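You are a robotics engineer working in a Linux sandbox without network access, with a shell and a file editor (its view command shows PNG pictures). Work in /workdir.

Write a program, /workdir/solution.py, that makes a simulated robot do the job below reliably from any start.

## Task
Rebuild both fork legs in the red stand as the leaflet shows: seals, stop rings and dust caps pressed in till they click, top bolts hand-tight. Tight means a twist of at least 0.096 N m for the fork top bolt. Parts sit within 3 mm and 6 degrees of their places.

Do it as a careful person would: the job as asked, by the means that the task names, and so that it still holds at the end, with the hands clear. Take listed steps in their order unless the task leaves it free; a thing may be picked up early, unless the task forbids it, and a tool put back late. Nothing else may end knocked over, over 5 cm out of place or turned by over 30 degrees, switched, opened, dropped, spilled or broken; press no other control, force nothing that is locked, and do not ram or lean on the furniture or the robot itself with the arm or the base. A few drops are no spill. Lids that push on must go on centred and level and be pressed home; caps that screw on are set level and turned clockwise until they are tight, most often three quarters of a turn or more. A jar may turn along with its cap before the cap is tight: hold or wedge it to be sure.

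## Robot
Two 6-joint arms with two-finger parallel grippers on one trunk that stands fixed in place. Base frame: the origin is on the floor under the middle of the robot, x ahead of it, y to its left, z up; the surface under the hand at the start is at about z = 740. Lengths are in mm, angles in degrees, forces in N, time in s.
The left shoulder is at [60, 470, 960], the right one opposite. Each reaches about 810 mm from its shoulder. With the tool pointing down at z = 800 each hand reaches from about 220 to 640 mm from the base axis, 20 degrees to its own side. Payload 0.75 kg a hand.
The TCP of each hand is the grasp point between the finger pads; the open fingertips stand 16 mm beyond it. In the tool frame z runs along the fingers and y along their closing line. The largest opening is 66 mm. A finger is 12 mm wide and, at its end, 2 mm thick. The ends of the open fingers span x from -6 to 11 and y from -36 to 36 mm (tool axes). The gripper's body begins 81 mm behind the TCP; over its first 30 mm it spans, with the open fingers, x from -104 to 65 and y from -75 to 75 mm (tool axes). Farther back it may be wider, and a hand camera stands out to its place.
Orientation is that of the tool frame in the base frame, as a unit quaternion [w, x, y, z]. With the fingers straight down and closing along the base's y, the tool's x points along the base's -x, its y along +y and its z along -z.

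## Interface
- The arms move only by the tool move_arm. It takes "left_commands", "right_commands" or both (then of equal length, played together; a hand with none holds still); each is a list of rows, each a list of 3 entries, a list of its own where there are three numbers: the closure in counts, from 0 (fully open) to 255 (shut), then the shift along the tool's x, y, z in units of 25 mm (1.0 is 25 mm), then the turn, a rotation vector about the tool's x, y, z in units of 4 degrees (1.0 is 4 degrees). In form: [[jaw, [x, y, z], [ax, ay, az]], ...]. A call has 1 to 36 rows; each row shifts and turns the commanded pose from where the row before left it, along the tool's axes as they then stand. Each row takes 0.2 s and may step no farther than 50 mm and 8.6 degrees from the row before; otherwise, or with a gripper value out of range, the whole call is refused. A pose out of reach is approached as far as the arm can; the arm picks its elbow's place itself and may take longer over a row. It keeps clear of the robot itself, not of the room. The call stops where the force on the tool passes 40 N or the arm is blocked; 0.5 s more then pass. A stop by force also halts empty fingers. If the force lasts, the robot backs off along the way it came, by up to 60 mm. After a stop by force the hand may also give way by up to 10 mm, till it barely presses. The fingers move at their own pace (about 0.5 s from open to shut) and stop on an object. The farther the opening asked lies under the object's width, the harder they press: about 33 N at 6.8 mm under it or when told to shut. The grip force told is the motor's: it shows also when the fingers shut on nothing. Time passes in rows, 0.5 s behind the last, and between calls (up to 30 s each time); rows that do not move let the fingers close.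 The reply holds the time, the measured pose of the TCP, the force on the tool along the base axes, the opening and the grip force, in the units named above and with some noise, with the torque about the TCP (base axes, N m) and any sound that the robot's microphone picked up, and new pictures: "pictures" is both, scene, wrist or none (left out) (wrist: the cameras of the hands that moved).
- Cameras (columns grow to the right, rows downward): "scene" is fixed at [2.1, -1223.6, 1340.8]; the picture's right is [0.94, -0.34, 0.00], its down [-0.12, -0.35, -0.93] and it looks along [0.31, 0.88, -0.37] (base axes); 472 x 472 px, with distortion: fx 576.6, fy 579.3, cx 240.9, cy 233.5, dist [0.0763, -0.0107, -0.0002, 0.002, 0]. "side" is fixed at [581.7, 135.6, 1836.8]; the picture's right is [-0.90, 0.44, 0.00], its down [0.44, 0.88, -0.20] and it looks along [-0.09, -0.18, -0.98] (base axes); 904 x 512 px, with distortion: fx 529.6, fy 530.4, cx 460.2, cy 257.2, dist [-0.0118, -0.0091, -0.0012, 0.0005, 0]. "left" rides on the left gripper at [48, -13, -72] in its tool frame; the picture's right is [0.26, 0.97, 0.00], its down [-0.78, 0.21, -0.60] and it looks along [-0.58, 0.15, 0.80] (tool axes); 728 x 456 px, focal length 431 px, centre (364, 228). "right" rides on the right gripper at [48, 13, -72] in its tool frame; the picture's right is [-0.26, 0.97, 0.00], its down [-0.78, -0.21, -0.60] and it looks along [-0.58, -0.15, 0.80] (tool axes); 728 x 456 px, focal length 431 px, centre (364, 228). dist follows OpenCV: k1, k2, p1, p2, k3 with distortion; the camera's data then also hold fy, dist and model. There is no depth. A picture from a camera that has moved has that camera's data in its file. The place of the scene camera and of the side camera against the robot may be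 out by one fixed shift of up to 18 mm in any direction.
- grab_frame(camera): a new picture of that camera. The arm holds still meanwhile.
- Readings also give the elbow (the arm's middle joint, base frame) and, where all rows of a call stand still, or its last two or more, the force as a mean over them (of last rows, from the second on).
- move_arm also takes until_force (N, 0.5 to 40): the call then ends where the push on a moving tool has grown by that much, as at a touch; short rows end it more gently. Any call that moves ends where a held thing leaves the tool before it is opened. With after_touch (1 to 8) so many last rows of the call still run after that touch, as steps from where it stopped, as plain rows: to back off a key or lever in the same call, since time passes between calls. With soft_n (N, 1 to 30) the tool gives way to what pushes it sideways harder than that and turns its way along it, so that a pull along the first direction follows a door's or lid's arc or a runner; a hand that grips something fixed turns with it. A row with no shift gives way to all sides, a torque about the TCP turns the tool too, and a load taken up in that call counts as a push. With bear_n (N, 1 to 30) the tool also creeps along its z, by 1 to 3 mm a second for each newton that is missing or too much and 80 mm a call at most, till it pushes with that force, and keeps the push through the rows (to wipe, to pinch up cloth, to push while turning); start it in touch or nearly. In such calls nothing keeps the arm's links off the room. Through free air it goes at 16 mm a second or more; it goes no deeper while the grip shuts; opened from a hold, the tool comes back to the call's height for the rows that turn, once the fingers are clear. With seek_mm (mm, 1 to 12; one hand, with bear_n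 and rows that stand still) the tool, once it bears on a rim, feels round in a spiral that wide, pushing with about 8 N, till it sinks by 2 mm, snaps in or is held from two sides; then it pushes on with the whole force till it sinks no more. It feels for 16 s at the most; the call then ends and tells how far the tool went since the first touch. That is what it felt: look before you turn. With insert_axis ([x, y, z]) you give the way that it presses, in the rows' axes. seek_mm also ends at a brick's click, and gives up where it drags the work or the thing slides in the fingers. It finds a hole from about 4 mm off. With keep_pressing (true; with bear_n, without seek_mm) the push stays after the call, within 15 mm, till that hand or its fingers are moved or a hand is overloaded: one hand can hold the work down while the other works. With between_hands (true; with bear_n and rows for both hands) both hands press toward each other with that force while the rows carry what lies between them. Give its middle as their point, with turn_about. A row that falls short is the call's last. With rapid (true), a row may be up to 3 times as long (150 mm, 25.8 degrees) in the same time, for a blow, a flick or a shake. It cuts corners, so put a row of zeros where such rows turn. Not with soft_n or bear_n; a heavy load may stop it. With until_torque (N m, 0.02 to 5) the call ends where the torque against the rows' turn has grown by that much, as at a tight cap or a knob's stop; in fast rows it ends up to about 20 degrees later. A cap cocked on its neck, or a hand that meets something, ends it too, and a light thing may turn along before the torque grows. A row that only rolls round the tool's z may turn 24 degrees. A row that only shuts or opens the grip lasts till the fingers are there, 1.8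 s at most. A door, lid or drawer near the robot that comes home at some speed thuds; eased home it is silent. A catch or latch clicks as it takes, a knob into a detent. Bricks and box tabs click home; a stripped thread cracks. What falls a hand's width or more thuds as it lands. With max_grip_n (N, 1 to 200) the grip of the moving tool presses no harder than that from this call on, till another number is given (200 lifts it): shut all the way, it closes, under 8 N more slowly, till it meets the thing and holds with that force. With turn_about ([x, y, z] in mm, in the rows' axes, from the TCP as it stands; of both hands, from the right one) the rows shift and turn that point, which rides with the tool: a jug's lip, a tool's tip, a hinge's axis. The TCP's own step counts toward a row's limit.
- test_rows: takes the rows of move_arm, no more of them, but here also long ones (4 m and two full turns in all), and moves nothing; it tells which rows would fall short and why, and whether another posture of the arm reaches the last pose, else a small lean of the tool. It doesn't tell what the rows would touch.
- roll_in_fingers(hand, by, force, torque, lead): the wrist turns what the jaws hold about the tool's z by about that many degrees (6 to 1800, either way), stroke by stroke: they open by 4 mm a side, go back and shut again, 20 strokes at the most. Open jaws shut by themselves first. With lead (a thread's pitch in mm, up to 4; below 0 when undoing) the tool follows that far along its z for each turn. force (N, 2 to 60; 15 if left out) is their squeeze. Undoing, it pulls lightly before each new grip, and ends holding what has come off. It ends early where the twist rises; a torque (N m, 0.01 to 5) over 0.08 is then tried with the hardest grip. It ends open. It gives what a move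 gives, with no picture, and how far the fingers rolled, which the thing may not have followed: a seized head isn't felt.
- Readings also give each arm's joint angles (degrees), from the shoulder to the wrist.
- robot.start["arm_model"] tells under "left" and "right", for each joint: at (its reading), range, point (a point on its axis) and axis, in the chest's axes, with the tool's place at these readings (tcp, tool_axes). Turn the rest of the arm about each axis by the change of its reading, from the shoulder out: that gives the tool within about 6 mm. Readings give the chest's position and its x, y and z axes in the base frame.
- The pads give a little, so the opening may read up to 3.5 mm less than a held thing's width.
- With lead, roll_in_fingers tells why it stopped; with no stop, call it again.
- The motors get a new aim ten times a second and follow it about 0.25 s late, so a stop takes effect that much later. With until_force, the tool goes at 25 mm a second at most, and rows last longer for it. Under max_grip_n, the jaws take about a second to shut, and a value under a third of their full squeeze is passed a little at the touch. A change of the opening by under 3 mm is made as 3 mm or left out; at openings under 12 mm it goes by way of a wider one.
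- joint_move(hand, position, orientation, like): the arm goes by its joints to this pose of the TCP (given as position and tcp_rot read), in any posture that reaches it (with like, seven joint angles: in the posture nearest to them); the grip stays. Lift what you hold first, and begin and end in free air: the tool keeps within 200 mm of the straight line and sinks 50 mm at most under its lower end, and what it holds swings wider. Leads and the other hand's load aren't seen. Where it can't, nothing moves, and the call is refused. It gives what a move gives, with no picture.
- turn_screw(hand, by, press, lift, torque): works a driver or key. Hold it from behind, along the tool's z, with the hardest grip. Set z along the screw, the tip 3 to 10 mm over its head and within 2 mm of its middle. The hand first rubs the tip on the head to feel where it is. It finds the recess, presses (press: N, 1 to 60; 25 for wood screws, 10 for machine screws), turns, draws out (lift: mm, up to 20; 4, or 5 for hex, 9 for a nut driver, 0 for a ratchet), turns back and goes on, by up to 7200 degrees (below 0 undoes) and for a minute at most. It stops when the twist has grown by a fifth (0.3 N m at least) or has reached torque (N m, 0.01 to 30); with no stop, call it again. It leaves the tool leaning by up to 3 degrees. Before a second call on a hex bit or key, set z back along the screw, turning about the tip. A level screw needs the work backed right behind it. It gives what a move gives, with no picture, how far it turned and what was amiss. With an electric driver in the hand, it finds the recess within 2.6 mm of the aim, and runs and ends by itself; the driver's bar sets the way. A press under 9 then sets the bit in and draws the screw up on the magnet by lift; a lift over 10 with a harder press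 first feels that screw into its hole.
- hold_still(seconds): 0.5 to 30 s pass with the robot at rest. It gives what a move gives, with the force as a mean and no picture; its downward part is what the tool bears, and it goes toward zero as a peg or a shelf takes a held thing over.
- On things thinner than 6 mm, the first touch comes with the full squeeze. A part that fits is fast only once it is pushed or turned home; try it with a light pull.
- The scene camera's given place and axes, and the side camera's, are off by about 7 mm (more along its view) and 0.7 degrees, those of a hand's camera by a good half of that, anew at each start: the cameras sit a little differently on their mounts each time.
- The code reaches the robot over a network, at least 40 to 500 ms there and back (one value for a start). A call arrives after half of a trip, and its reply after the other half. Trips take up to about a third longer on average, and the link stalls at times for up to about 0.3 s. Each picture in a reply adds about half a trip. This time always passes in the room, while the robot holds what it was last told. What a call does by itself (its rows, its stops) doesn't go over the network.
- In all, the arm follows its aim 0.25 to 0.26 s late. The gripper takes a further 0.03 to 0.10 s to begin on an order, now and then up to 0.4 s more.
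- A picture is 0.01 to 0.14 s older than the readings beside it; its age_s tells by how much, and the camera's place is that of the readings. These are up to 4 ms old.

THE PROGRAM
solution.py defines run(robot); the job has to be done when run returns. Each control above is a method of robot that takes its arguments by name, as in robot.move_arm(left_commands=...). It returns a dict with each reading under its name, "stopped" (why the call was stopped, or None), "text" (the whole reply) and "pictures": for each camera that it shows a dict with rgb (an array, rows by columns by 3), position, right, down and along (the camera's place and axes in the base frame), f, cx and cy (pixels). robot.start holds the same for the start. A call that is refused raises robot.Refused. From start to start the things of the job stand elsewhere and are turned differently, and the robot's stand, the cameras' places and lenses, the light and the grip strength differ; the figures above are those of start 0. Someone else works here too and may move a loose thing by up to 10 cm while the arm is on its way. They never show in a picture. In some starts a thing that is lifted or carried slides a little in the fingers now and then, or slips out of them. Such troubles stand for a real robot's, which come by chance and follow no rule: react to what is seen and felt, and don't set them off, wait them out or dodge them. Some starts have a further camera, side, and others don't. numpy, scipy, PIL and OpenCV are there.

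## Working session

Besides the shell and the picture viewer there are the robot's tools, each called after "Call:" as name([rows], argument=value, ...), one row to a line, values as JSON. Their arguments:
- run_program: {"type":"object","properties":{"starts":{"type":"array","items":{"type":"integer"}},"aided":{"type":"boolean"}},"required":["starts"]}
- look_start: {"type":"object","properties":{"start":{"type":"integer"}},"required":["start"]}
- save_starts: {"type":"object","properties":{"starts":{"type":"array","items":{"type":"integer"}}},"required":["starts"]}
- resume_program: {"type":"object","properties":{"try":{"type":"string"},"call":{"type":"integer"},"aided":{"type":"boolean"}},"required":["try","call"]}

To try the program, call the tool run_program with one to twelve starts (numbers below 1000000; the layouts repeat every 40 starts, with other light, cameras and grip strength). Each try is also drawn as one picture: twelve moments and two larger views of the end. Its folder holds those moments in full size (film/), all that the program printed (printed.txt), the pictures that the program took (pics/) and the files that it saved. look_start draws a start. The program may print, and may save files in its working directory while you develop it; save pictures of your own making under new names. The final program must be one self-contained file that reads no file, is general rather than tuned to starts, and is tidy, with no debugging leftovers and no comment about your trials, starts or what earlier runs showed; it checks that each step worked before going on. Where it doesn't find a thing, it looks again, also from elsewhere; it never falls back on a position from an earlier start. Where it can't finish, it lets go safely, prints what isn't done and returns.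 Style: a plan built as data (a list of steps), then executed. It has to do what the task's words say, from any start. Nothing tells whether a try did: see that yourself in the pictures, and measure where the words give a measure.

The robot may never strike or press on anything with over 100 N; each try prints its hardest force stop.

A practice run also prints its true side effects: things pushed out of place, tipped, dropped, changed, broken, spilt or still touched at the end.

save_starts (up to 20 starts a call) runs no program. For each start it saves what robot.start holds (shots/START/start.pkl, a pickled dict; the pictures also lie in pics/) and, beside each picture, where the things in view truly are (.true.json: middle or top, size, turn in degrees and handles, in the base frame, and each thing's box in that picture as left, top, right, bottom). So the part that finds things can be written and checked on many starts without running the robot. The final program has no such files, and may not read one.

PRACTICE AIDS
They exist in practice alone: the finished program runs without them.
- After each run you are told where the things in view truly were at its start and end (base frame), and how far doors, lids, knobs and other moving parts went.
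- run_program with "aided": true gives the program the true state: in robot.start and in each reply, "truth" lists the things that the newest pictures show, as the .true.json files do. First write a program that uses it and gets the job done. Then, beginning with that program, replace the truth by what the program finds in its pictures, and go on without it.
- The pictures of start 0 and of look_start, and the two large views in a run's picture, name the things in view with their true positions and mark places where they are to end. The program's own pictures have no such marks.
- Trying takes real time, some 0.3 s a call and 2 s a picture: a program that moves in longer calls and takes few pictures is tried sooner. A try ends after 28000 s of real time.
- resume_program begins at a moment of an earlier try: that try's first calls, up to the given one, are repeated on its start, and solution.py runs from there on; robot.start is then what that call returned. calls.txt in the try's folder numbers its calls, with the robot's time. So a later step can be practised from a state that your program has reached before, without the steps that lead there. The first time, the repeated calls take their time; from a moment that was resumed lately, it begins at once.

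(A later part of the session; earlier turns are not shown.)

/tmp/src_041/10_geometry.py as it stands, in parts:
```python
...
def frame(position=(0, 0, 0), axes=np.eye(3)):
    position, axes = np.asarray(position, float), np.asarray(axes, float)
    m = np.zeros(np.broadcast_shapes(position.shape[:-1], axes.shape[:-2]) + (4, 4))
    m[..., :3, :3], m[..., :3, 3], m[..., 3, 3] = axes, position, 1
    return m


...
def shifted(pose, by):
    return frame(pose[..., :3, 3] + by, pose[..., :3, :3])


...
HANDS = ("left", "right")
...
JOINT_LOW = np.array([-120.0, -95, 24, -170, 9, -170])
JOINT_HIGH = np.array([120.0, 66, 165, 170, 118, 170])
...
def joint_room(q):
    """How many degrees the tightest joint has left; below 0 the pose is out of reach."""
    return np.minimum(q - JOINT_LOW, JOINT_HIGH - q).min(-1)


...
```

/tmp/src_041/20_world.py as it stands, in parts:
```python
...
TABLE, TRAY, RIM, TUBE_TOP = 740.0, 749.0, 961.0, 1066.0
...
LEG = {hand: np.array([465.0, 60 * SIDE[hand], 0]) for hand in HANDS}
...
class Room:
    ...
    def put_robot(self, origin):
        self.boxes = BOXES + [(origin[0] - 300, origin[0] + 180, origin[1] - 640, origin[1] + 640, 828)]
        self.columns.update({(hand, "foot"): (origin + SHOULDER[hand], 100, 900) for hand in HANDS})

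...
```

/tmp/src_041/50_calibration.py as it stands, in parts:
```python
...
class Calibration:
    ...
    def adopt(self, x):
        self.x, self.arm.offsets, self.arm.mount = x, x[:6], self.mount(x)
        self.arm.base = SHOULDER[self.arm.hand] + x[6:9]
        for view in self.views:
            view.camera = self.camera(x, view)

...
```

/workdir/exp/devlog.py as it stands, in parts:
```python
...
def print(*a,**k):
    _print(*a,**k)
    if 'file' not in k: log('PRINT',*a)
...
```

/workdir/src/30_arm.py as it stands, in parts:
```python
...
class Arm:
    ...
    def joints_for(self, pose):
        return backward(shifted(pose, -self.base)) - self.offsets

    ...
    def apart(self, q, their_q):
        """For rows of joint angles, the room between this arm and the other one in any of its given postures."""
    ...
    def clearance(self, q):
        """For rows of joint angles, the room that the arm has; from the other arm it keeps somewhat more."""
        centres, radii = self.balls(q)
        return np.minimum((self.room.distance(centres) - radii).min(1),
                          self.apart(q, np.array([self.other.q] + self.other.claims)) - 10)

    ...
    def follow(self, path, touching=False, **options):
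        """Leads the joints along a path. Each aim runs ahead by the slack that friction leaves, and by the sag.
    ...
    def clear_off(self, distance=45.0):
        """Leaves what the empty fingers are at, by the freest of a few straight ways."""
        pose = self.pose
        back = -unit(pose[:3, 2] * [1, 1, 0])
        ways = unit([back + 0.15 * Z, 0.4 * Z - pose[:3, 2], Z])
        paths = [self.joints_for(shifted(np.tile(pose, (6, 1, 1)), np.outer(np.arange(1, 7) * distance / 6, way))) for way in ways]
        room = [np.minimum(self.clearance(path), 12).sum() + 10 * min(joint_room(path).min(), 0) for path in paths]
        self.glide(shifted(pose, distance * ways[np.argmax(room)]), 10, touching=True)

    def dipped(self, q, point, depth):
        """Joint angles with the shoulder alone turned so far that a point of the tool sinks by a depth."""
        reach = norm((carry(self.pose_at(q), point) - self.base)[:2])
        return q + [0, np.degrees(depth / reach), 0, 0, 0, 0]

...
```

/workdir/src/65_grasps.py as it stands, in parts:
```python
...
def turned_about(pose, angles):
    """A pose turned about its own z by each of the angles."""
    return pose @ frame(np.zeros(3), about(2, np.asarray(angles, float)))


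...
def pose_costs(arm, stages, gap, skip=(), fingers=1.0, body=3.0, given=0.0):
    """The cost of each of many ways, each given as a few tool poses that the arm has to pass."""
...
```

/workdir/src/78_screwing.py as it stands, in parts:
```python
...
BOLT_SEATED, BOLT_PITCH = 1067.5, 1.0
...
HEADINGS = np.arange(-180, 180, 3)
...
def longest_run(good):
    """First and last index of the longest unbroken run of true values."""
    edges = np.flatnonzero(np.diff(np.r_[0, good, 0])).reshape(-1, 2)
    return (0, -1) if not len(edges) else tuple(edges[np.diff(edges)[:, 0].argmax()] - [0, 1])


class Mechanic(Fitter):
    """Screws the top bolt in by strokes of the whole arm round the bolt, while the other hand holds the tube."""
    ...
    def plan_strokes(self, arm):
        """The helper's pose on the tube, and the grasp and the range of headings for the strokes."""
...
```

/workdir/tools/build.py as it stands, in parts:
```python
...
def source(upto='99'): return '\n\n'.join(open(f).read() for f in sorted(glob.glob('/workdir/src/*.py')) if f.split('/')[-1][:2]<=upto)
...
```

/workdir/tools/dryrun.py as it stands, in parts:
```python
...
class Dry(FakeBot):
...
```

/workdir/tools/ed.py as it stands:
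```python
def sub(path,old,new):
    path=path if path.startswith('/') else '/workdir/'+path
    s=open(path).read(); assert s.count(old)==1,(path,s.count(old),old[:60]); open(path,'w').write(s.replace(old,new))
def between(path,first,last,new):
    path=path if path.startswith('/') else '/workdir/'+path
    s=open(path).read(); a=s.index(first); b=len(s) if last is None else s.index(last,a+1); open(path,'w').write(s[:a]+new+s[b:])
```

```bash
cd /workdir; cat src/78_screwing.py; cat tools/dryrun.py; cat exp/devlog.py
```

```text
# ---------------------------------------------------------------------------------------------------- screwing

BOLT_SEATED, BOLT_PITCH = 1067.5, 1.0
HAND_TIGHT = 0.15
HEADINGS = np.arange(-180, 180, 3)


def heading_of(pose):
    return np.degrees(np.arctan2(pose[1, 2], pose[0, 2]))


def longest_run(good):
    """First and last index of the longest unbroken run of true values."""
    edges = np.flatnonzero(np.diff(np.r_[0, good, 0])).reshape(-1, 2)
    return (0, -1) if not len(edges) else tuple(edges[np.diff(edges)[:, 0].argmax()] - [0, 1])


class Mechanic(Fitter):
    """Screws the top bolt in by strokes of the whole arm round the bolt, while the other hand holds the tube."""

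    def swing(self, arm, poses):
        """Turns the gripped bolt through the poses. Tells whether the twist has stopped it."""
        stopped = arm.follow(arm.joints_for(poses), touching=True, until_torque=HAND_TIGHT)
        if stopped and "torque" not in stopped:
            raise Trouble("the %s arm was %s" % (arm.hand, stopped))
        return bool(stopped)

    def start_thread(self, arm):
        """Gives the bolt its first turn before the fingers leave it, so that the thread takes it level."""
        bolt = self.over(arm, -7.5) @ arm.held.pose
        poses = turned_about(bolt, -np.arange(0, 61, 5)) @ inverse(arm.held.pose)
        q = arm.joints_for(poses)
        free = np.isfinite(pose_costs(arm, [shifted(poses, Z * 8)], arm.gap, fingers=-3)) & (arm.apart(q, arm.other.q) > 12)
        count = np.argmin(np.r_[free & (np.abs(np.diff(q, axis=0, prepend=q[:1])).max(1) < 25), False])
        if count > 1:
            self.swing(arm, poses[:count])

    def plan_strokes(self, arm):
        """The helper's pose on the tube, and the grasp and the range of headings for the strokes."""
        helper, leg = arm.other, LEG[arm.hand]
        ways = list(itertools.product(range(54, 91, 6), (0, 180), (992, 1004, 1016)))
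        grasps = np.array([grasp(tilt, roll, height, 7) for tilt, roll, height in ways])
        holds = (turned_about(frame(leg), HEADINGS[::2])[None] @ grasps[:, None]).reshape(-1, 4, 4)
        hold_costs = pose_costs(helper, [holds, self.before(holds)], 46, fingers=0)
        ways = list(itertools.product(range(55, 80, 6), (0, 180)))
        grasps = np.array([grasp(tilt, roll, 3, 1) for tilt, roll in ways])
        poses = turned_about(frame(leg + Z * 1070), HEADINGS)[None] @ grasps[:, None]
        q = arm.joints_for(poses)
        reachable = pose_costs(arm, [poses], 32, [(arm.hand, "tube")]) < 16
        reachable &= np.abs(np.gradient(q, axis=1)).max(-1) < 12
        best = (np.inf,)
        for k in np.argsort(hold_costs)[:min(40, np.isfinite(hold_costs).sum())]:
            good = reachable.copy()
            good[good] = arm.apart(q[good], helper.joints_for(holds[k])) > 12
            for (tilt, roll), way, row in zip(ways, grasps, good):
                first, last = longest_run(row)
                span = min(3 * (last - first), 120)
                cost = hold_costs[k] + (tilt - 55) / 8 + 3 * (roll == 180) + 4 * (span < 108) + max(60 - span, 0)
                if cost < best[0] and span >= 30:
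                    middle = (HEADINGS[first] + HEADINGS[last]) / 2
                    span = span if span >= 108 else min(span, 60)
                    best = (cost, holds[k], way, middle + span / 2, middle - span / 2)
        if np.isinf(best[0]):
            raise Trouble("the hands find no way to hold the tube and turn the bolt")
        return best[1:]

    @staticmethod
    def before(poses):
        return shifted(poses, -50 * unit(poses[..., :3, 2] * [1, 1, 0]))

    def hold_tube(self, helper, hold):
        self.unanchor(helper)
        helper.jaw = jaw_for(46)
        helper.travel(helper.joints_for(self.before(hold)))
        anchor(self.look(helper)[0], SHAPES["capped leg"], frame(LEG[helper.other.hand]))
        helper.glide(hold)
        helper.settle(hold, PINCH[:3, 3], 0.8, 2.0, 2.0, 5)
        helper.set_gap(0, 2, max_grip_n=200)
        if abs(helper.gap - 25.3) > 3:
            raise Trouble("the %s hand has not got hold of the tube" % helper.hand)

    def measure_bolt(self, arm, bolt):
        """The bolt's pose on the tube, from a fresh look."""
        views, mouth = self.look(arm), mouth_of(arm.hand, "bolt")
        anchor(views[0], *mouth, [(SHAPES["bolt"], bolt)])
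        fits = [fit_body(views, SHAPES["bolt"], start, [0.5, 0.5, 1.2, 0.3, 0.3, 14], others=[mouth])
                for start in turned_about(bolt, (0, 30))]
        pose, share, _ = max(fits, key=lambda fit: fit[1])
        if share < 0.35:
            self.doubt(arm.hand, "bolt", "the bolt is not seen on the tube")
        pose = fit_together(views, mouth, SHAPES["bolt"], pose, [0.3, 0.3, 0.7, 0.2, 0.2, 4], frame(pose[:3, 3]))
        return frame(LEG[arm.hand] + Z * pose[2, 3], about(2, np.degrees(np.arctan2(pose[1, 0], pose[0, 0]))))

    def screw_tight(self, hand, kind):
        arm, helper = self.arms[hand], self.arms[hand].other
        hold, way, high, low = self.plan_strokes(arm)
        flats = 60 * max(1, round((high - low) / 60))
        lead, pinch = min(flats - (high - low), 12), carry(inverse(way), Z * 7)

        def around(headings, height):
            return turned_about(frame(LEG[hand] + Z * height), headings) @ way

        self.park(arm)
        self.hold_tube(helper, hold)
        bolt = frame(LEG[hand] + Z * SEATS[kind].height)
        arm.jaw = jaw_for(33)
        arm.travel(arm.joints_for(around(high, bolt[2, 3] + 24)))
        bolt = self.measure_bolt(arm, bolt)
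        arm.glide(around(high, bolt[2, 3] + 1), 5)
        stops, past_seat, turned = 0, 0.0, 0.0
        while stops < 2 and past_seat < 240:
            if turned > 2800:
                raise Trouble("the bolt does not go down")
            bolt = self.measure_bolt(arm, bolt)
            height, seated = bolt[2, 3], bolt[2, 3] < BOLT_SEATED + 0.45
            start = min(high, high + lead - (high + lead + 8 - np.degrees(np.arctan2(bolt[1, 0], bolt[0, 0]))) % 60 + 8)
            start = max(start, low + 12)
            arm.glide(around(start, height + 0.5))
            arm.settle(around(start, height + 0.3), pinch, 0.9, 1.0, 2.5, 3)
            arm.set_gap(0, 2, max_grip_n=200)
            if not 16.5 < arm.gap < 23.5:
                raise Trouble("the fingers have missed the bolt's head")
            tight = self.swing(arm, around(np.linspace(start, low, int((start - low) / (3 if seated else 7)) + 2)[1:], height - 1))
            end = heading_of(arm.pose)
            stops, past_seat, turned = (stops + tight) * seated, (past_seat + start - end) * seated, turned + max(start - end, 30)
            bolt = frame(LEG[hand] + Z * height, about(2, end))
            arm.set_gap(33, 1)
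            arm.follow(arm.joints_for(around(np.linspace(end, high, int(abs(high - end) / 7) + 3)[1:], height + 1)))
        arm.glide(shifted(arm.pose, Z * 28), 7)
        self.park(arm)
        helper.set_gap(46, 2)
        helper.glide(self.before(helper.pose), 10, touching=True)
"""logic and reach test without vision or physics"""
exec(open('/workdir/tools/fakebot.py').read())
import collections,traceback
KIND={'spring spacer':'spacer','fork oil seal':'seal','fork dust cap':'cap','fork top bolt':'bolt'}
def parts_of(k):
    d=kit(k); P=[Part(kind,holder_pose(kind,h)) for h in HANDS for kind in HOLDERS]+[Part('driver',frame(DRIVER_HOME))]
    for t in truth(k):
        if t['name'] in KIND:
            c=np.array(t['centre'])-d; R=np.eye(3)
            if t['tilt']>50: R=about(2,t['yaw']+90)@about(1,t['tilt'])
            elif t['tilt']>1: R=about(1,-t['tilt']) if c[0]<400 else about(1,t['tilt'])
            P.append(Part(KIND[t['name']],frame(c,R)))
    rng=np.random.default_rng(k)
    for kind in ('cap','bolt','seal','spacer'):
        while sum(p.kind==kind for p in P)<2:
            c=np.array([rng.uniform(320,480),rng.uniform(-460,-110),0]); c[2]=floor_at(c[:2])-SHAPES[kind].bottom
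            r=Room(); r.parts=P
            if r.distance(c[None]+Z*25+circle(30))[0:].min()>16 and not any(taken(c+e,P) for e in circle(32)) and abs(abs(c[1])-385)>32: P.append(Part(kind,frame(c)))
    return P
class Dry(FakeBot):
    def move_arm(s,**kw):
        r=super().move_arm(**kw)
        for h in HANDS:
            if s.jaw[h]==255: r[h+'_finger_gap']=s.width[h]
        if s.snap: r['text']='heard: snap'; s.snap=False
        return r
def dry(k,verbose=False):
    d=kit(k); bot=Dry(k); bot.width={h:25.3 for h in HANDS}; bot.snap=False; m=Mechanic(bot); t0=time.time(); g=globals(); notes=[]
    for h in HANDS: m.calibrations[h].adopt(np.r_[np.zeros(6),-d-[4,0,0],np.zeros(6)])
    m.room.put_robot(-d); m.room.parts=parts_of(k)
    g['anchor']=lambda *a,**k:True; g['fit_together']=lambda v,kn,s,p,*a:p; g['refit']=lambda v,kind,p,*a,**k:(Part(kind,p),.55)
    View.__init__=lambda s,arm,p:s.__dict__.update(arm=arm,camera=arm.pose@arm.mount)
    m.find_in_hand=lambda *a:True; m.search=lambda *a:None
    grip=m.grip
    def grip2(arm,part): bot.width[arm.hand]=HANDLING[part.kind].width-1; grip(arm,part)
    m.grip=grip2
    def push(s,point,forces): bot.snap=len(forces)>1
    Arm.push=push
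    def inspect(arm,part):
        leg=LEG[arm.hand]; kind=part.kind
        if kind=='tube': m.room.columns[arm.hand,'tube']=(leg,13,TUBE_TOP)
        m.views_of(arm,leg+Z*mouth_of(arm.hand,'cap' if kind=='tube' else kind)[0].top,35 if kind in OUT_IN_THE_OPEN else 65)
        if kind=='cap': m.cap_height[arm.hand]=965; m.room.columns[arm.hand,'cap']=(leg,20,CAP_TOP)
        if kind=='bolt': m.room.columns[arm.hand,'tube']=(leg,13,TUBE_TOP+19)
        m.fitted.add((arm.hand,kind)); return True
    m.inspect=inspect; relay=m.relay
    def relay2(arm,part,*a): notes.append('relay '+part.kind); return relay(arm,part,*a)
    m.relay=relay2; plan=m.plan_strokes; state={}
    def plan2(arm):
        r=plan(arm); bot.width={arm.hand:18.3,arm.other.hand:25.3}; state['z']=1069.; notes.append('strokes %s tilt %.0f roll %s %d..%d'%(arm.hand[0],angle_between(r[1][:3,2],-Z),r[1][2,0]>0,r[2],r[3])); return r
    m.plan_strokes=plan2
    def mb(arm,b): state['z']=max(state['z']-.4,1067.5); return frame(LEG[arm.hand]+Z*state['z'],b[:3,:3])
    m.measure_bolt=mb; watch=m.watch
    def watch2(arm,t):
        r=watch(arm,t)
        if len(r)<2: notes.append('unwatched '+arm.hand[0]+'-'+arm.held.kind)
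        return r
    m.watch=watch2; move=bot.move_arm; worst=[99,None]
    for step in make_plan(m):
        t=bot.t; c=time.time()
        try:
            for a in step.actions: a(m,step.leg,step.kind)
        except Trouble as e:
            notes.append('%s-%s: %s'%(step.leg[0],step.kind,e))
            if verbose: traceback.print_exc()
            for a in m.arms.values(): a.held=None; a.claims=[]
            try: recover(m)
            except Trouble as e: notes.append('RECOVER %s'%e)
        if verbose: print(step.leg,step.kind,'%.0f s, cpu %.1f'%(bot.t-t,time.time()-c))
    print(k,d[:2].astype(int),'sim %.0f calls %d pics %d cpu %.0f'%(bot.t,bot.calls,bot.pics,time.time()-t0),'; '.join(notes),flush=True)
if sys.argv[0].endswith('dryrun.py'):
    for k in sys.argv[1:]:
        if k!='-v': dry(int(k),'-v' in sys.argv)


# ---- dev wrapper: logging, checkpoints, resume
import pickle,time,os,functools,traceback,copy,io
np.set_printoptions(precision=2,suppress=True,linewidth=200)
LOG=open('log.txt','w'); STATE=dict(n=0,t=0,views=0,depth=0,truth=None); RECORD=open('record.pkl','wb'); T0=time.time()
def log(*a): print('%4d %6.0f'%(STATE['n'],STATE['t']),'  '*STATE['depth'],*a,file=LOG,flush=True)
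class Spy:
    def __init__(s,robot): s.robot=robot; s.start=robot.start; s.Refused=robot.Refused
    def move_arm(s,**kw):
        r=s.robot.move_arm(**kw); STATE['n']+=1; STATE['t']=r['time_s']
        if r.get('truth'): STATE['truth']=r['truth']['things'] if isinstance(r['truth'],dict) else r['truth']
        extra=[l for l in r['text'].split('\n') if not l.startswith(('left_','right_','time_s','chest','left joints','right joints','truth','stops so far'))]
        STATE['last']={k:v for k,v in r.items() if 'torque' in k}
        if extra: log('!!',' | '.join(extra)[:200])
        return r
def brief(x):
    if isinstance(x,Arm): return x.hand
    if isinstance(x,View): return 'v%d'%x.id
    if isinstance(x,Part): return '%s@%s'%(x.kind,brief(x.pose))
    if isinstance(x,Shape): return next((k for k,v in SHAPES.items() if v is x),'shape')
    if isinstance(x,Pick): return 'cost %.1f gap %.0f'%(x.cost,x.gap)+('' if x.grasp is None else ' tilt %.0f roll %d'%(angle_between(x.grasp[:3,2],-Z),180*(x.grasp[2,0]>0)))
    if isinstance(x,np.ndarray):
        if x.shape==(4,4): return '%s^%s'%(x[:3,3].round(1).tolist(),(x[:3,2]*57.3).round(1).tolist())
        return str(x.round(1).tolist()) if x.size<7 else '..'
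    if isinstance(x,(float,np.floating)): return '%.2f'%x
    if isinstance(x,(list,tuple)): return '('+' '.join(brief(y) for y in x)+')' if len(x)<5 else '..'
    return str(x)[:24]
def truth_of(kind,place):
    T=[(np.array(t['centre'])-STATE.get('kit',0),t) for t in STATE['truth'] or [] if kind in t['name'].split()]
    if not T: return ''
    c,t=min(T,key=lambda t:norm(t[0]-place)); return 'TRUE %s tilt %s yaw %s'%(c.tolist(),t['tilt'],t['yaw']) if norm(c-place)<40 else 'TRUE far'
def arm_state(a):
    s='| q %s gap %.1f/%.1f F %s'%(a.q.round().astype(int).tolist(),a.gap,a.grip_force,np.round(a.force).astype(int).tolist())
    if a.held: p=a.pose@a.held.pose; s+=' held %s'%brief(p)
    return s
def wrap(owner,name,args=slice(1,None),enter=False,after=None):
    f=owner[name] if isinstance(owner,dict) else getattr(owner,name)
    @functools.wraps(f)
    def g(*a,**k):
        if STATE.get('quiet'): return f(*a,**k)
        head=name+' '+' '.join(brief(x) for x in a[args]); n=STATE['n']
        if enter: log('>',head)
        STATE['depth']+=enter
        try: r=f(*a,**k)
        finally: STATE['depth']-=enter
        if not enter or r is not None or after: log('<' if enter else '',name if enter else head,'->',brief(r),after(a,r,n) if after else '')
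        return r
    owner.__setitem__(name,g) if isinstance(owner,dict) else setattr(owner,name,g)
_init=View.__init__
def init(s,arm,p):
    _init(s,arm,p); s.id=STATE['views']; STATE['views']+=1
    pickle.dump(dict(id=s.id,n=STATE['n'],hand=arm.hand,q=s.q,gap=s.gap,other_q=s.other_q,other_gap=s.other_gap,camera=s.camera,mount=getattr(arm,'mount'),other_tool=arm.other.pose,
        held=arm.held and (arm.held.kind,arm.held.pose.copy()),truth=STATE['truth'],kit=STATE.get('kit'),png=cv2.imencode('.webp',s.rgb,[cv2.IMWRITE_WEBP_QUALITY,97])[1]),RECORD); RECORD.flush()
View.__init__=init
G=globals()
wrap(Arm,'travel',slice(0,1),after=lambda a,r,n:arm_state(a[0])+' miss %s'%(a[0].q-a[1]).round(1).tolist())
wrap(Arm,'glide',slice(0,1),after=lambda a,r,n:'miss %s '%brief(a[0].pose[:3,3]-a[1][:3,3])+arm_state(a[0]))
wrap(Arm,'settle',slice(0,1),after=lambda a,r,n:'%d calls, miss %s'%(STATE['n']-n,brief(carry(a[0].pose,a[2])-carry(a[1],a[2]))))
wrap(Arm,'set_gap',slice(0,2),after=lambda a,r,n:'gap %.1f force %.1f'%(a[0].gap,a[0].grip_force))
wrap(Arm,'dip',slice(2,3),after=lambda a,r,n:'point %s '%brief(carry(a[0].pose,a[1]))+arm_state(a[0]))
_push=Arm.push
def push(s,point,forces):
    play=s.play; seen=[]
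    def spy(*a,**k):
        r=play(*a,**k); seen.append('%s z%.1f'%(np.round(s.force).astype(int).tolist(),carry(s.pose,point)[2])); return r
    s.play=spy
    try: _push(s,point,forces)
    finally: del s.play; log('push',*seen)
Arm.push=push
_fit=fit_body
def fit_body(views,shape,pose,*a,**k):
    r=_fit(views,shape,pose,*a,**k)
    if not STATE.get('quiet'): log('   fit',brief(views),brief(shape),'moved',brief(r[0][:3,3]-pose[:3,3]),'turn %.1f'%norm(turn_vector(r[0][:3,:3]@pose[:3,:3].T)),'share %.2f'%r[1],r[2])
    return r
wrap(G,'refit',slice(0,2),after=lambda a,r,n:truth_of(a[1],r[0].place))
wrap(G,'plan_pick',slice(0,2))
_spot=spot
def spot(views,kind,*a):
    STATE['quiet']=True
    try: r=_spot(views,kind,*a)
    finally: STATE['quiet']=False
    log('spot',kind,len(views),[brief(x) for x in r if x[1]>.4]); return r
def held_truth(a,r,n):
    arm=a[1][0] if isinstance(a[1],list) else a[1]
    if not arm.held: return ''
    p=arm.pose@arm.held.pose; return 'held %s tip %s %s bases %s'%(brief(p),brief(carry(p,Z*arm.held.shape.bottom)),truth_of(arm.held.kind,p[:3,3]),' '.join(brief(x.base-SHOULDER[x.hand]-a[0].calibrations[x.hand].x[6:9]) for x in (arm,arm.other)))
wrap(Mechanic,'gauge',slice(1,2),True,held_truth); wrap(Mechanic,'find_in_hand',slice(1,2),False,held_truth)
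for name in 'search take set_down relay bring_over centre enter lead_in inspect trace find_cap start_thread hold_tube'.split(): wrap(Mechanic,name,slice(1,3),True)
for name in 'plan_strokes'.split(): wrap(Mechanic,name,slice(1,3))
wrap(Mechanic,'measure_bolt',slice(1,2),after=lambda a,r,n:'yaw %.0f '%np.degrees(np.arctan2(r[1,0],r[0,0]))+truth_of('bolt',r[:3,3]))
wrap(Mechanic,'swing',slice(1,2),after=lambda a,r,n:'heading %.0f gap %.1f tq %s helper gap %.1f'%(heading_of(a[1].pose),a[1].gap,STATE['last'][a[1].hand+'_torque'],a[1].other.gap))
wrap(G,'recover',slice(0,0),True)
_print=print
def print(*a,**k):
    _print(*a,**k)
    if 'file' not in k: log('PRINT',*a)
class Saver(pickle.Pickler):
    def persistent_id(s,o):
        if isinstance(o,Spy): return 'robot'
        if isinstance(o,type) and o.__name__ in G and G[o.__name__] is o and o.__module__==Arm.__module__: return 'class '+o.__name__
        if isinstance(o,View): return 'none'
def checkpoint(m,index):
    Saver(open('state%d.pkl'%index,'wb')).dump((m,STATE)); log('CHECKPOINT',index,'call',STATE['n'],'real %.0f cpu %.0f'%(time.time()-T0,time.process_time()))
_attempt=attempt; _make_plan=make_plan; _Mechanic=Mechanic
class Finished(BaseException): pass
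def attempt(m,words,actions,*step):
    if not step: return True if RESUME and 'finding' in words else _attempt(m,words,actions)
    index=STATE['plan'].index(step)
    if index<FIRST or step[1] in SKIP: return True
    checkpoint(m,index)
    if index>LAST: raise Finished
    log('STEP',index,*step); r=_attempt(m,words,actions,*step); log('DONE' if r else 'FAILED',index,*step); return r
def make_plan(m):
    plan=_make_plan(m); STATE['plan']=[(s.leg,s.kind) for s in plan]
    for h,c in m.calibrations.items(): log('calibration',h,c.x)
    log('parts',*[brief(p) for p in m.room.parts if p.kind not in HOLDERS],{k:m.missing(k) for k in STOCK if m.missing(k)}); return plan
_run=run
def run(robot):
    spy=Spy(robot)
    if robot.start.get('truth'):
        T=robot.start['truth']; T=T['things'] if isinstance(T,dict) else T
        for t in T:
            if t['name']=='chrome fork tube' and t['centre'][2]<775 and not RESUME: STATE['kit']=np.array(t['centre'])-[564,225 if t['centre'][1]>0 else -225,768]
    if RESUME:
        class Loader(pickle.Unpickler):
            def persistent_load(s,i): return spy if i=='robot' else None if i=='none' else G[i[6:]]
        m,st=Loader(open('/workdir/runs/%s/state%d.pkl'%(RESUME,FIRST),'rb')).load(); STATE.update(st)
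        for c in m.calibrations.values(): c.views=[]
        G['Mechanic']=lambda r:m
    try: _run(spy)
    except Finished: pass
    except BaseException: log(traceback.format_exc()); raise
    log('END real %.0f cpu %.0f'%(time.time()-T0,time.process_time()))
```

```bash
cd /workdir/tools; cat fakebot.py | head -60; cat ed.py; cat build.py; export OMP_NUM_THREADS=1; timeout 400 python3 dryrun.py 1 -v 2>&1 | tail -50
```

```text
exec(open('/workdir/tools/dev.py').read())
from layouts import *
class FakeBot:
    """kinematics only"""
    Refused=RuntimeError
    def __init__(s,k):
        s.start=pickle.load(open(f'/workdir/shots/{k}/start.pkl','rb')); s.pose={h:read_pose(s.start,h) for h in HANDS}; s.jaw={h:0 for h in HANDS}; s.t=0; s.calls=0; s.pics=0
    def move_arm(s,pictures=None,**kw):
        r=dict(stopped=None,text='',pictures={}); s.calls+=1; n=0
        for h in HANDS:
            for jaw,d,w in kw.get(h+'_commands',[]):
                p=s.pose[h]; s.pose[h]=frame(p[:3,3]+p[:3,:3]@np.array(d)*25,p[:3,:3]@turn(np.array(w)*4.)); s.jaw[h]=jaw
            n=max(n,len(kw.get(h+'_commands',[])))
            q=backward(s.pose[h])-USUAL_SAG; p=forward(q)[0]; x,y,z,w=Rotation.from_matrix(p[:3,:3]).as_quat(); j=q*READING_SIGN[h]
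            r.update({h+'_position':p[:3,3]+SHOULDER[h],h+'_tcp_rot':[w,x,y,z],h+'_finger_gap':66*(1-s.jaw[h]/255),h+'_joint angles':[j[0],j[1],0,*j[2:]],h+'_contact_force':[0,0,0],h+'_grasp_force':3})
            if pictures and h+'_commands' in kw: r['pictures'][h]=s.start['pictures'][h]; s.pics+=1
        s.t+=.2*n+.8; r['time_s']=s.t; return r
if sys.argv[0].endswith('fakebot.py'):
  for k in map(int,sys.argv[1:]):
    d=kit(k); bot=FakeBot(k); crew=Crew(bot); t0=time.time()
    def add(self,view,slack):
        self.views.append(view); self.adopt(np.r_[np.zeros(6),-d,np.zeros(6)]); print('  ',view.arm.hand,view.q.round(),view.camera[:3,3].round(),'%.1f'%(time.time()-t0)); return True
    Calibration.add=add; Calibration.refine=lambda s:1
    for h in HANDS: crew.survey(crew.arms[h])
    print(k,d,bot.t,bot.calls,bot.pics,time.time()-t0)
def sub(path,old,new):
    path=path if path.startswith('/') else '/workdir/'+path
    s=open(path).read(); assert s.count(old)==1,(path,s.count(old),old[:60]); open(path,'w').write(s.replace(old,new))
def between(path,first,last,new):
    path=path if path.startswith('/') else '/workdir/'+path
    s=open(path).read(); a=s.index(first); b=len(s) if last is None else s.index(last,a+1); open(path,'w').write(s[:a]+new+s[b:])
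import glob,sys,os
def source(upto='99'): return '\n\n'.join(open(f).read() for f in sorted(glob.glob('/workdir/src/*.py')) if f.split('/')[-1][:2]<=upto)
if __name__=='__main__':
    a=sys.argv[1:]
    if a and a[0]=='dev':   # dev [last] [run first]
        text=source()+'\nLAST=%s; RESUME=%r; FIRST=%s; SKIP=%r\n'%(a[1] if len(a)>1 else 99,a[2] if len(a)>2 else None,a[3] if len(a)>3 else 0,os.environ.get('SKIP','').split())+open('/workdir/exp/devlog.py').read()
    elif a: text=source('79')+'\n\n'+'\n\n'.join(open(f).read() for f in a)
    else: text=source()
    compile(text,'solution','exec'); open('/workdir/solution.py','w').write(text)
Traceback (most recent call last):
  File "/workdir/tools/dryrun.py", line 62, in dry
    for a in step.actions: a(m,step.leg,step.kind)
                           ~^^^^^^^^^^^^^^^^^^^^^^
  File "<string>", line 2213, in screw_tight
  File "<string>", line 615, in glide
Trouble: the right arm cannot go straight to its goal
right washer 54 s, cpu 4.4
right seal 147 s, cpu 6.9
right ring 149 s, cpu 7.1
right tube 89 s, cpu 3.8
right cap 112 s, cpu 2.5
right damper 65 s, cpu 1.7
right spring 80 s, cpu 3.6
right spacer 59 s, cpu 3.4
right bolt 182 s, cpu 6.2
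left washer 90 s, cpu 3.7
left seal 197 s, cpu 16.4
left ring 153 s, cpu 9.6
left tube 79 s, cpu 3.8
left cap 124 s, cpu 2.1
left damper 79 s, cpu 0.8
left spring 101 s, cpu 1.7
left spacer 58 s, cpu 1.3
left bolt 181 s, cpu 4.0
1 [   0 -100] sim 2000 calls 700 pics 284 cpu 83 strokes r tilt 55 roll False 129..12; r-bolt: the right arm cannot go straight to its goal; RECOVER the right arm cannot go straight to its goal; strokes l tilt 55 roll False -24..-84
```

```bash
cd /workdir/tools; cat > /tmp/src_line.py <<'E'
import sys; sys.path.insert(0,'/workdir/tools')
from build import source
L=source().split('\n')
for n in map(int,sys.argv[1:]): print(n,L[n-1])
E
python3 /tmp/src_line.py 2212 2213 2214; cat dev.py | head -20
cat > /tmp/t1.py <<'E'
import sys; sys.argv=['x']
exec(open('/workdir/tools/dryrun.py').read())
k=1; d=kit(k); bot=Dry(k); bot.width={h:25.3 for h in HANDS}; bot.snap=False; m=Mechanic(bot)
for h in HANDS: m.calibrations[h].adopt(np.r_[np.zeros(6),-d-[4,0,0],np.zeros(6)])
m.room.put_robot(-d); arm=m.arms['right']; m.room.columns['right','tube']=(LEG['right'],13,TUBE_TOP+19)
hold,way,high,low=m.plan_strokes(arm)
np.set_printoptions(precision=0,suppress=True)
for h in np.arange(high,low-1,-15):
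    print(h,*[arm.joints_for(turned_about(frame(LEG['right']+Z*z),h)@way) for z in (1070,1084,1098)])
E
OMP_NUM_THREADS=1 timeout 100 python3 /tmp/t1.py
```

```text
2212             arm.follow(arm.joints_for(around(np.linspace(end, high, int(abs(high - end) / 7) + 3)[1:], height + 1)))
2213         arm.glide(shifted(arm.pose, Z * 28), 7)
2214         self.park(arm)
import sys,pickle,time
import os; os.path.exists("/workdir/view/a.png") and os.remove("/workdir/view/a.png")
sys.path.insert(0,'/workdir/tools')
import build
exec(build.source(),globals())
from mont import mont
from scipy.optimize import least_squares
np.set_printoptions(precision=2,suppress=True,linewidth=170)
class FakeArm:
    def __init__(s,mount): s.mount=mount; s.other=s
    def pose_at(s,q): return q
def fake(rgb,cam,mount,gap,other=None,ogap=66):
    v=View.__new__(View); v.arm=FakeArm(mount); v.gap=gap; v.other_q=frame([0,0,3000]) if other is None else other; v.other_gap=ogap; v.rgb=rgb; v.focal=430.6
    v.middle=np.array([363.5,227.5]); v.image=cv2.GaussianBlur(np.sqrt(rgb.astype(np.float32)),(0,0),0.7); v.camera=cam; v.mask=None; v.paints=None; return v
def shots(run):
    S=pickle.load(open(f'/workdir/runs/{run}/shots.pkl','rb')); V=[]
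    for s in S:
        v=fake(s['rgb'],s['cam'],s['mount'],s['gap'],s.get('tool2'),s.get('gap2',66)); v.s=s; V.append(v)
    return V
def draw(v,bodies,scale=3,pad=25,extra=None,gamma=.75,size=None,others=()):
129.0 [ 19.  45.  30.  58. 115. -89.] [ 19.  49.  21.  60. 118. -84.] [ 19.  52.  11.  63. 120. -77.]
114.0 [ 18.  30.  57.  55.  97. -91.] [ 18.  31.  54.  55.  98. -89.] [ 18.  31.  50.  56. 100. -86.]
99.0 [ 18.  20.  74.  55.  81. -88.] [ 18.  20.  71.  55.  82. -86.] [ 18.  20.  68.  54.  84. -83.]
84.0 [ 20.  11.  86.  55.  65. -81.] [ 20.  11.  84.  54.  66. -79.] [ 20.  11.  81.  53.  68. -76.]
69.0 [ 23.   5.  95.  51.  49. -70.] [ 23.   4.  93.  50.  50. -67.] [ 23.   4.  91.  48.  52. -65.]
54.0 [ 29.  -0. 101.  39.  33. -49.] [ 29.  -1.  99.  37.  35. -46.] [ 29.  -1.  97.  35.  37. -44.]
39.0 [ 36.  -2. 103.   6.  24.  -7.] [ 36.  -3. 101.   5.  27.  -6.] [36. -3. 99.  5. 29. -6.]
24.0 [ 44.  -1. 102. -33.  30.  41.] [ 44.  -1. 100. -31.  32.  39.] [ 44.  -2.  98. -29.  34.  36.]
```

```bash
cd /workdir/tools; cat > /tmp/e1.py <<'E'
import sys; sys.path.insert(0,'/workdir/tools')
from ed import *
between('src/78_screwing.py','def longest_run(good):','class Mechanic','')
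sub('src/78_screwing.py','BOLT_SEATED, BOLT_PITCH = 1067.5, 1.0\n','BOLT_SEATED = 1067.5\n')
sub('src/78_screwing.py','HEADINGS = np.arange(-180, 180, 3)\n','HEADINGS = np.arange(-180, 180, 3)\n# The lengths of a stroke to choose from, each with its cost.\nSTROKES = ((114, 0), (60, 3), (48, 12), (30, 25))\n')
between('src/78_screwing.py','        reachable = pose_costs(arm, [poses], 32','        if np.isinf(best[0]):','''        costs = pose_costs(arm, [poses, shifted(poses, Z * 28)], 32, [(arm.hand, "tube")],
                           given=np.array([[(tilt - 55) / 8 + 3 * (roll == 180)] for tilt, roll in ways]))
        usable, best = np.isfinite(costs) & (np.abs(np.gradient(q, axis=1)).max(-1) < 12), (np.inf,)
        for k in np.argsort(hold_costs)[:min(40, np.isfinite(hold_costs).sum()) * usable.any()]:
            free = usable.copy()
            free[usable] = arm.apart(q[usable], helper.joints_for(holds[k])) > 12
            for span, cost in STROKES:
                worst = maximum_filter1d(np.where(free, costs, np.inf), span // 3 + 1, mode="constant", cval=np.inf)
                way, middle = np.unravel_index(worst.argmin(), worst.shape)
                best = min(best, (hold_costs[k] + worst.min() + cost, holds[k], grasps[way], HEADINGS[middle] + span / 2,
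                                  HEADINGS[middle] - span / 2), key=lambda plan: plan[0])
''')
sub('src/10_geometry.py','from scipy.optimize import least_squares\n','from scipy.ndimage import maximum_filter1d\nfrom scipy.optimize import least_squares\n')
between('src/30_arm.py','        paths = [self.joints_for(shifted(np.tile(pose','    def dipped','''        paths = [self.joints_for(shifted(np.tile(pose, (7, 1, 1)), np.outer(np.linspace(0, distance, 7), way))) for way in ways]
        room = [np.minimum(self.clearance(path), 12).sum() + 10 * min(joint_room(path).min(), 0)
                - 10 * max(np.abs(np.diff(path, axis=0)).max() - 15, 0) for path in paths]
        self.follow(np.clip(paths[np.argmax(room)][1:], JOINT_LOW - 4, JOINT_HIGH + 4), touching=True)

''')
E
python3 /tmp/e1.py; export OMP_NUM_THREADS=1; (for k in 1 3 10; do timeout 180 python3 dryrun.py $k; done > /tmp/d1.txt 2>&1 &  for k in 28 34 22; do timeout 180 python3 dryrun.py $k; done > /tmp/d2.txt 2>&1; wait); cat /tmp/d1.txt /tmp/d2.txt
```

```text
1 [   0 -100] sim 1990 calls 702 pics 284 cpu 79 strokes r tilt 55 roll False 78..-36; strokes l tilt 55 roll False -21..-81
3 [0 0] sim 1687 calls 617 pics 270 cpu 106 relay bolt; l-bolt: the hands find no way to take the bolt; strokes r tilt 55 roll False 102..-12
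10 [150 -50] sim 2039 calls 690 pics 283 cpu 75 r-bolt: the hands find no way to hold the tube and turn the bolt; strokes l tilt 67 roll False -15..-63
28 [100 -50] sim 1765 calls 625 pics 240 cpu 106 r-seal: no free way for the left arm; r-ring: no free way for the left arm; strokes r tilt 55 roll False 66..6; strokes l tilt 61 roll False -12..-72
34 [50 50] sim 2050 calls 722 pics 289 cpu 86 relay bolt; strokes l tilt 55 roll False 18..-96; strokes r tilt 55 roll False 75..15
22 [150 -50] sim 1927 calls 641 pics 257 cpu 92 r-bolt: the hands find no way to hold the tube and turn the bolt; relay seal; l-seal: the hands find no way to take the seal; strokes l tilt 67 roll False -15..-63
```

```bash
cd /workdir; python3 tools/build.py dev; cd tools; export OMP_NUM_THREADS=1; (for k in $(seq 0 2 39); do timeout 300 python3 dryrun.py $k; done > /tmp/d1.txt 2>&1 &) ; (for k in $(seq 1 2 39); do timeout 300 python3 dryrun.py $k; done > /tmp/d2.txt 2>&1 &)
```

```text
(no output)
```

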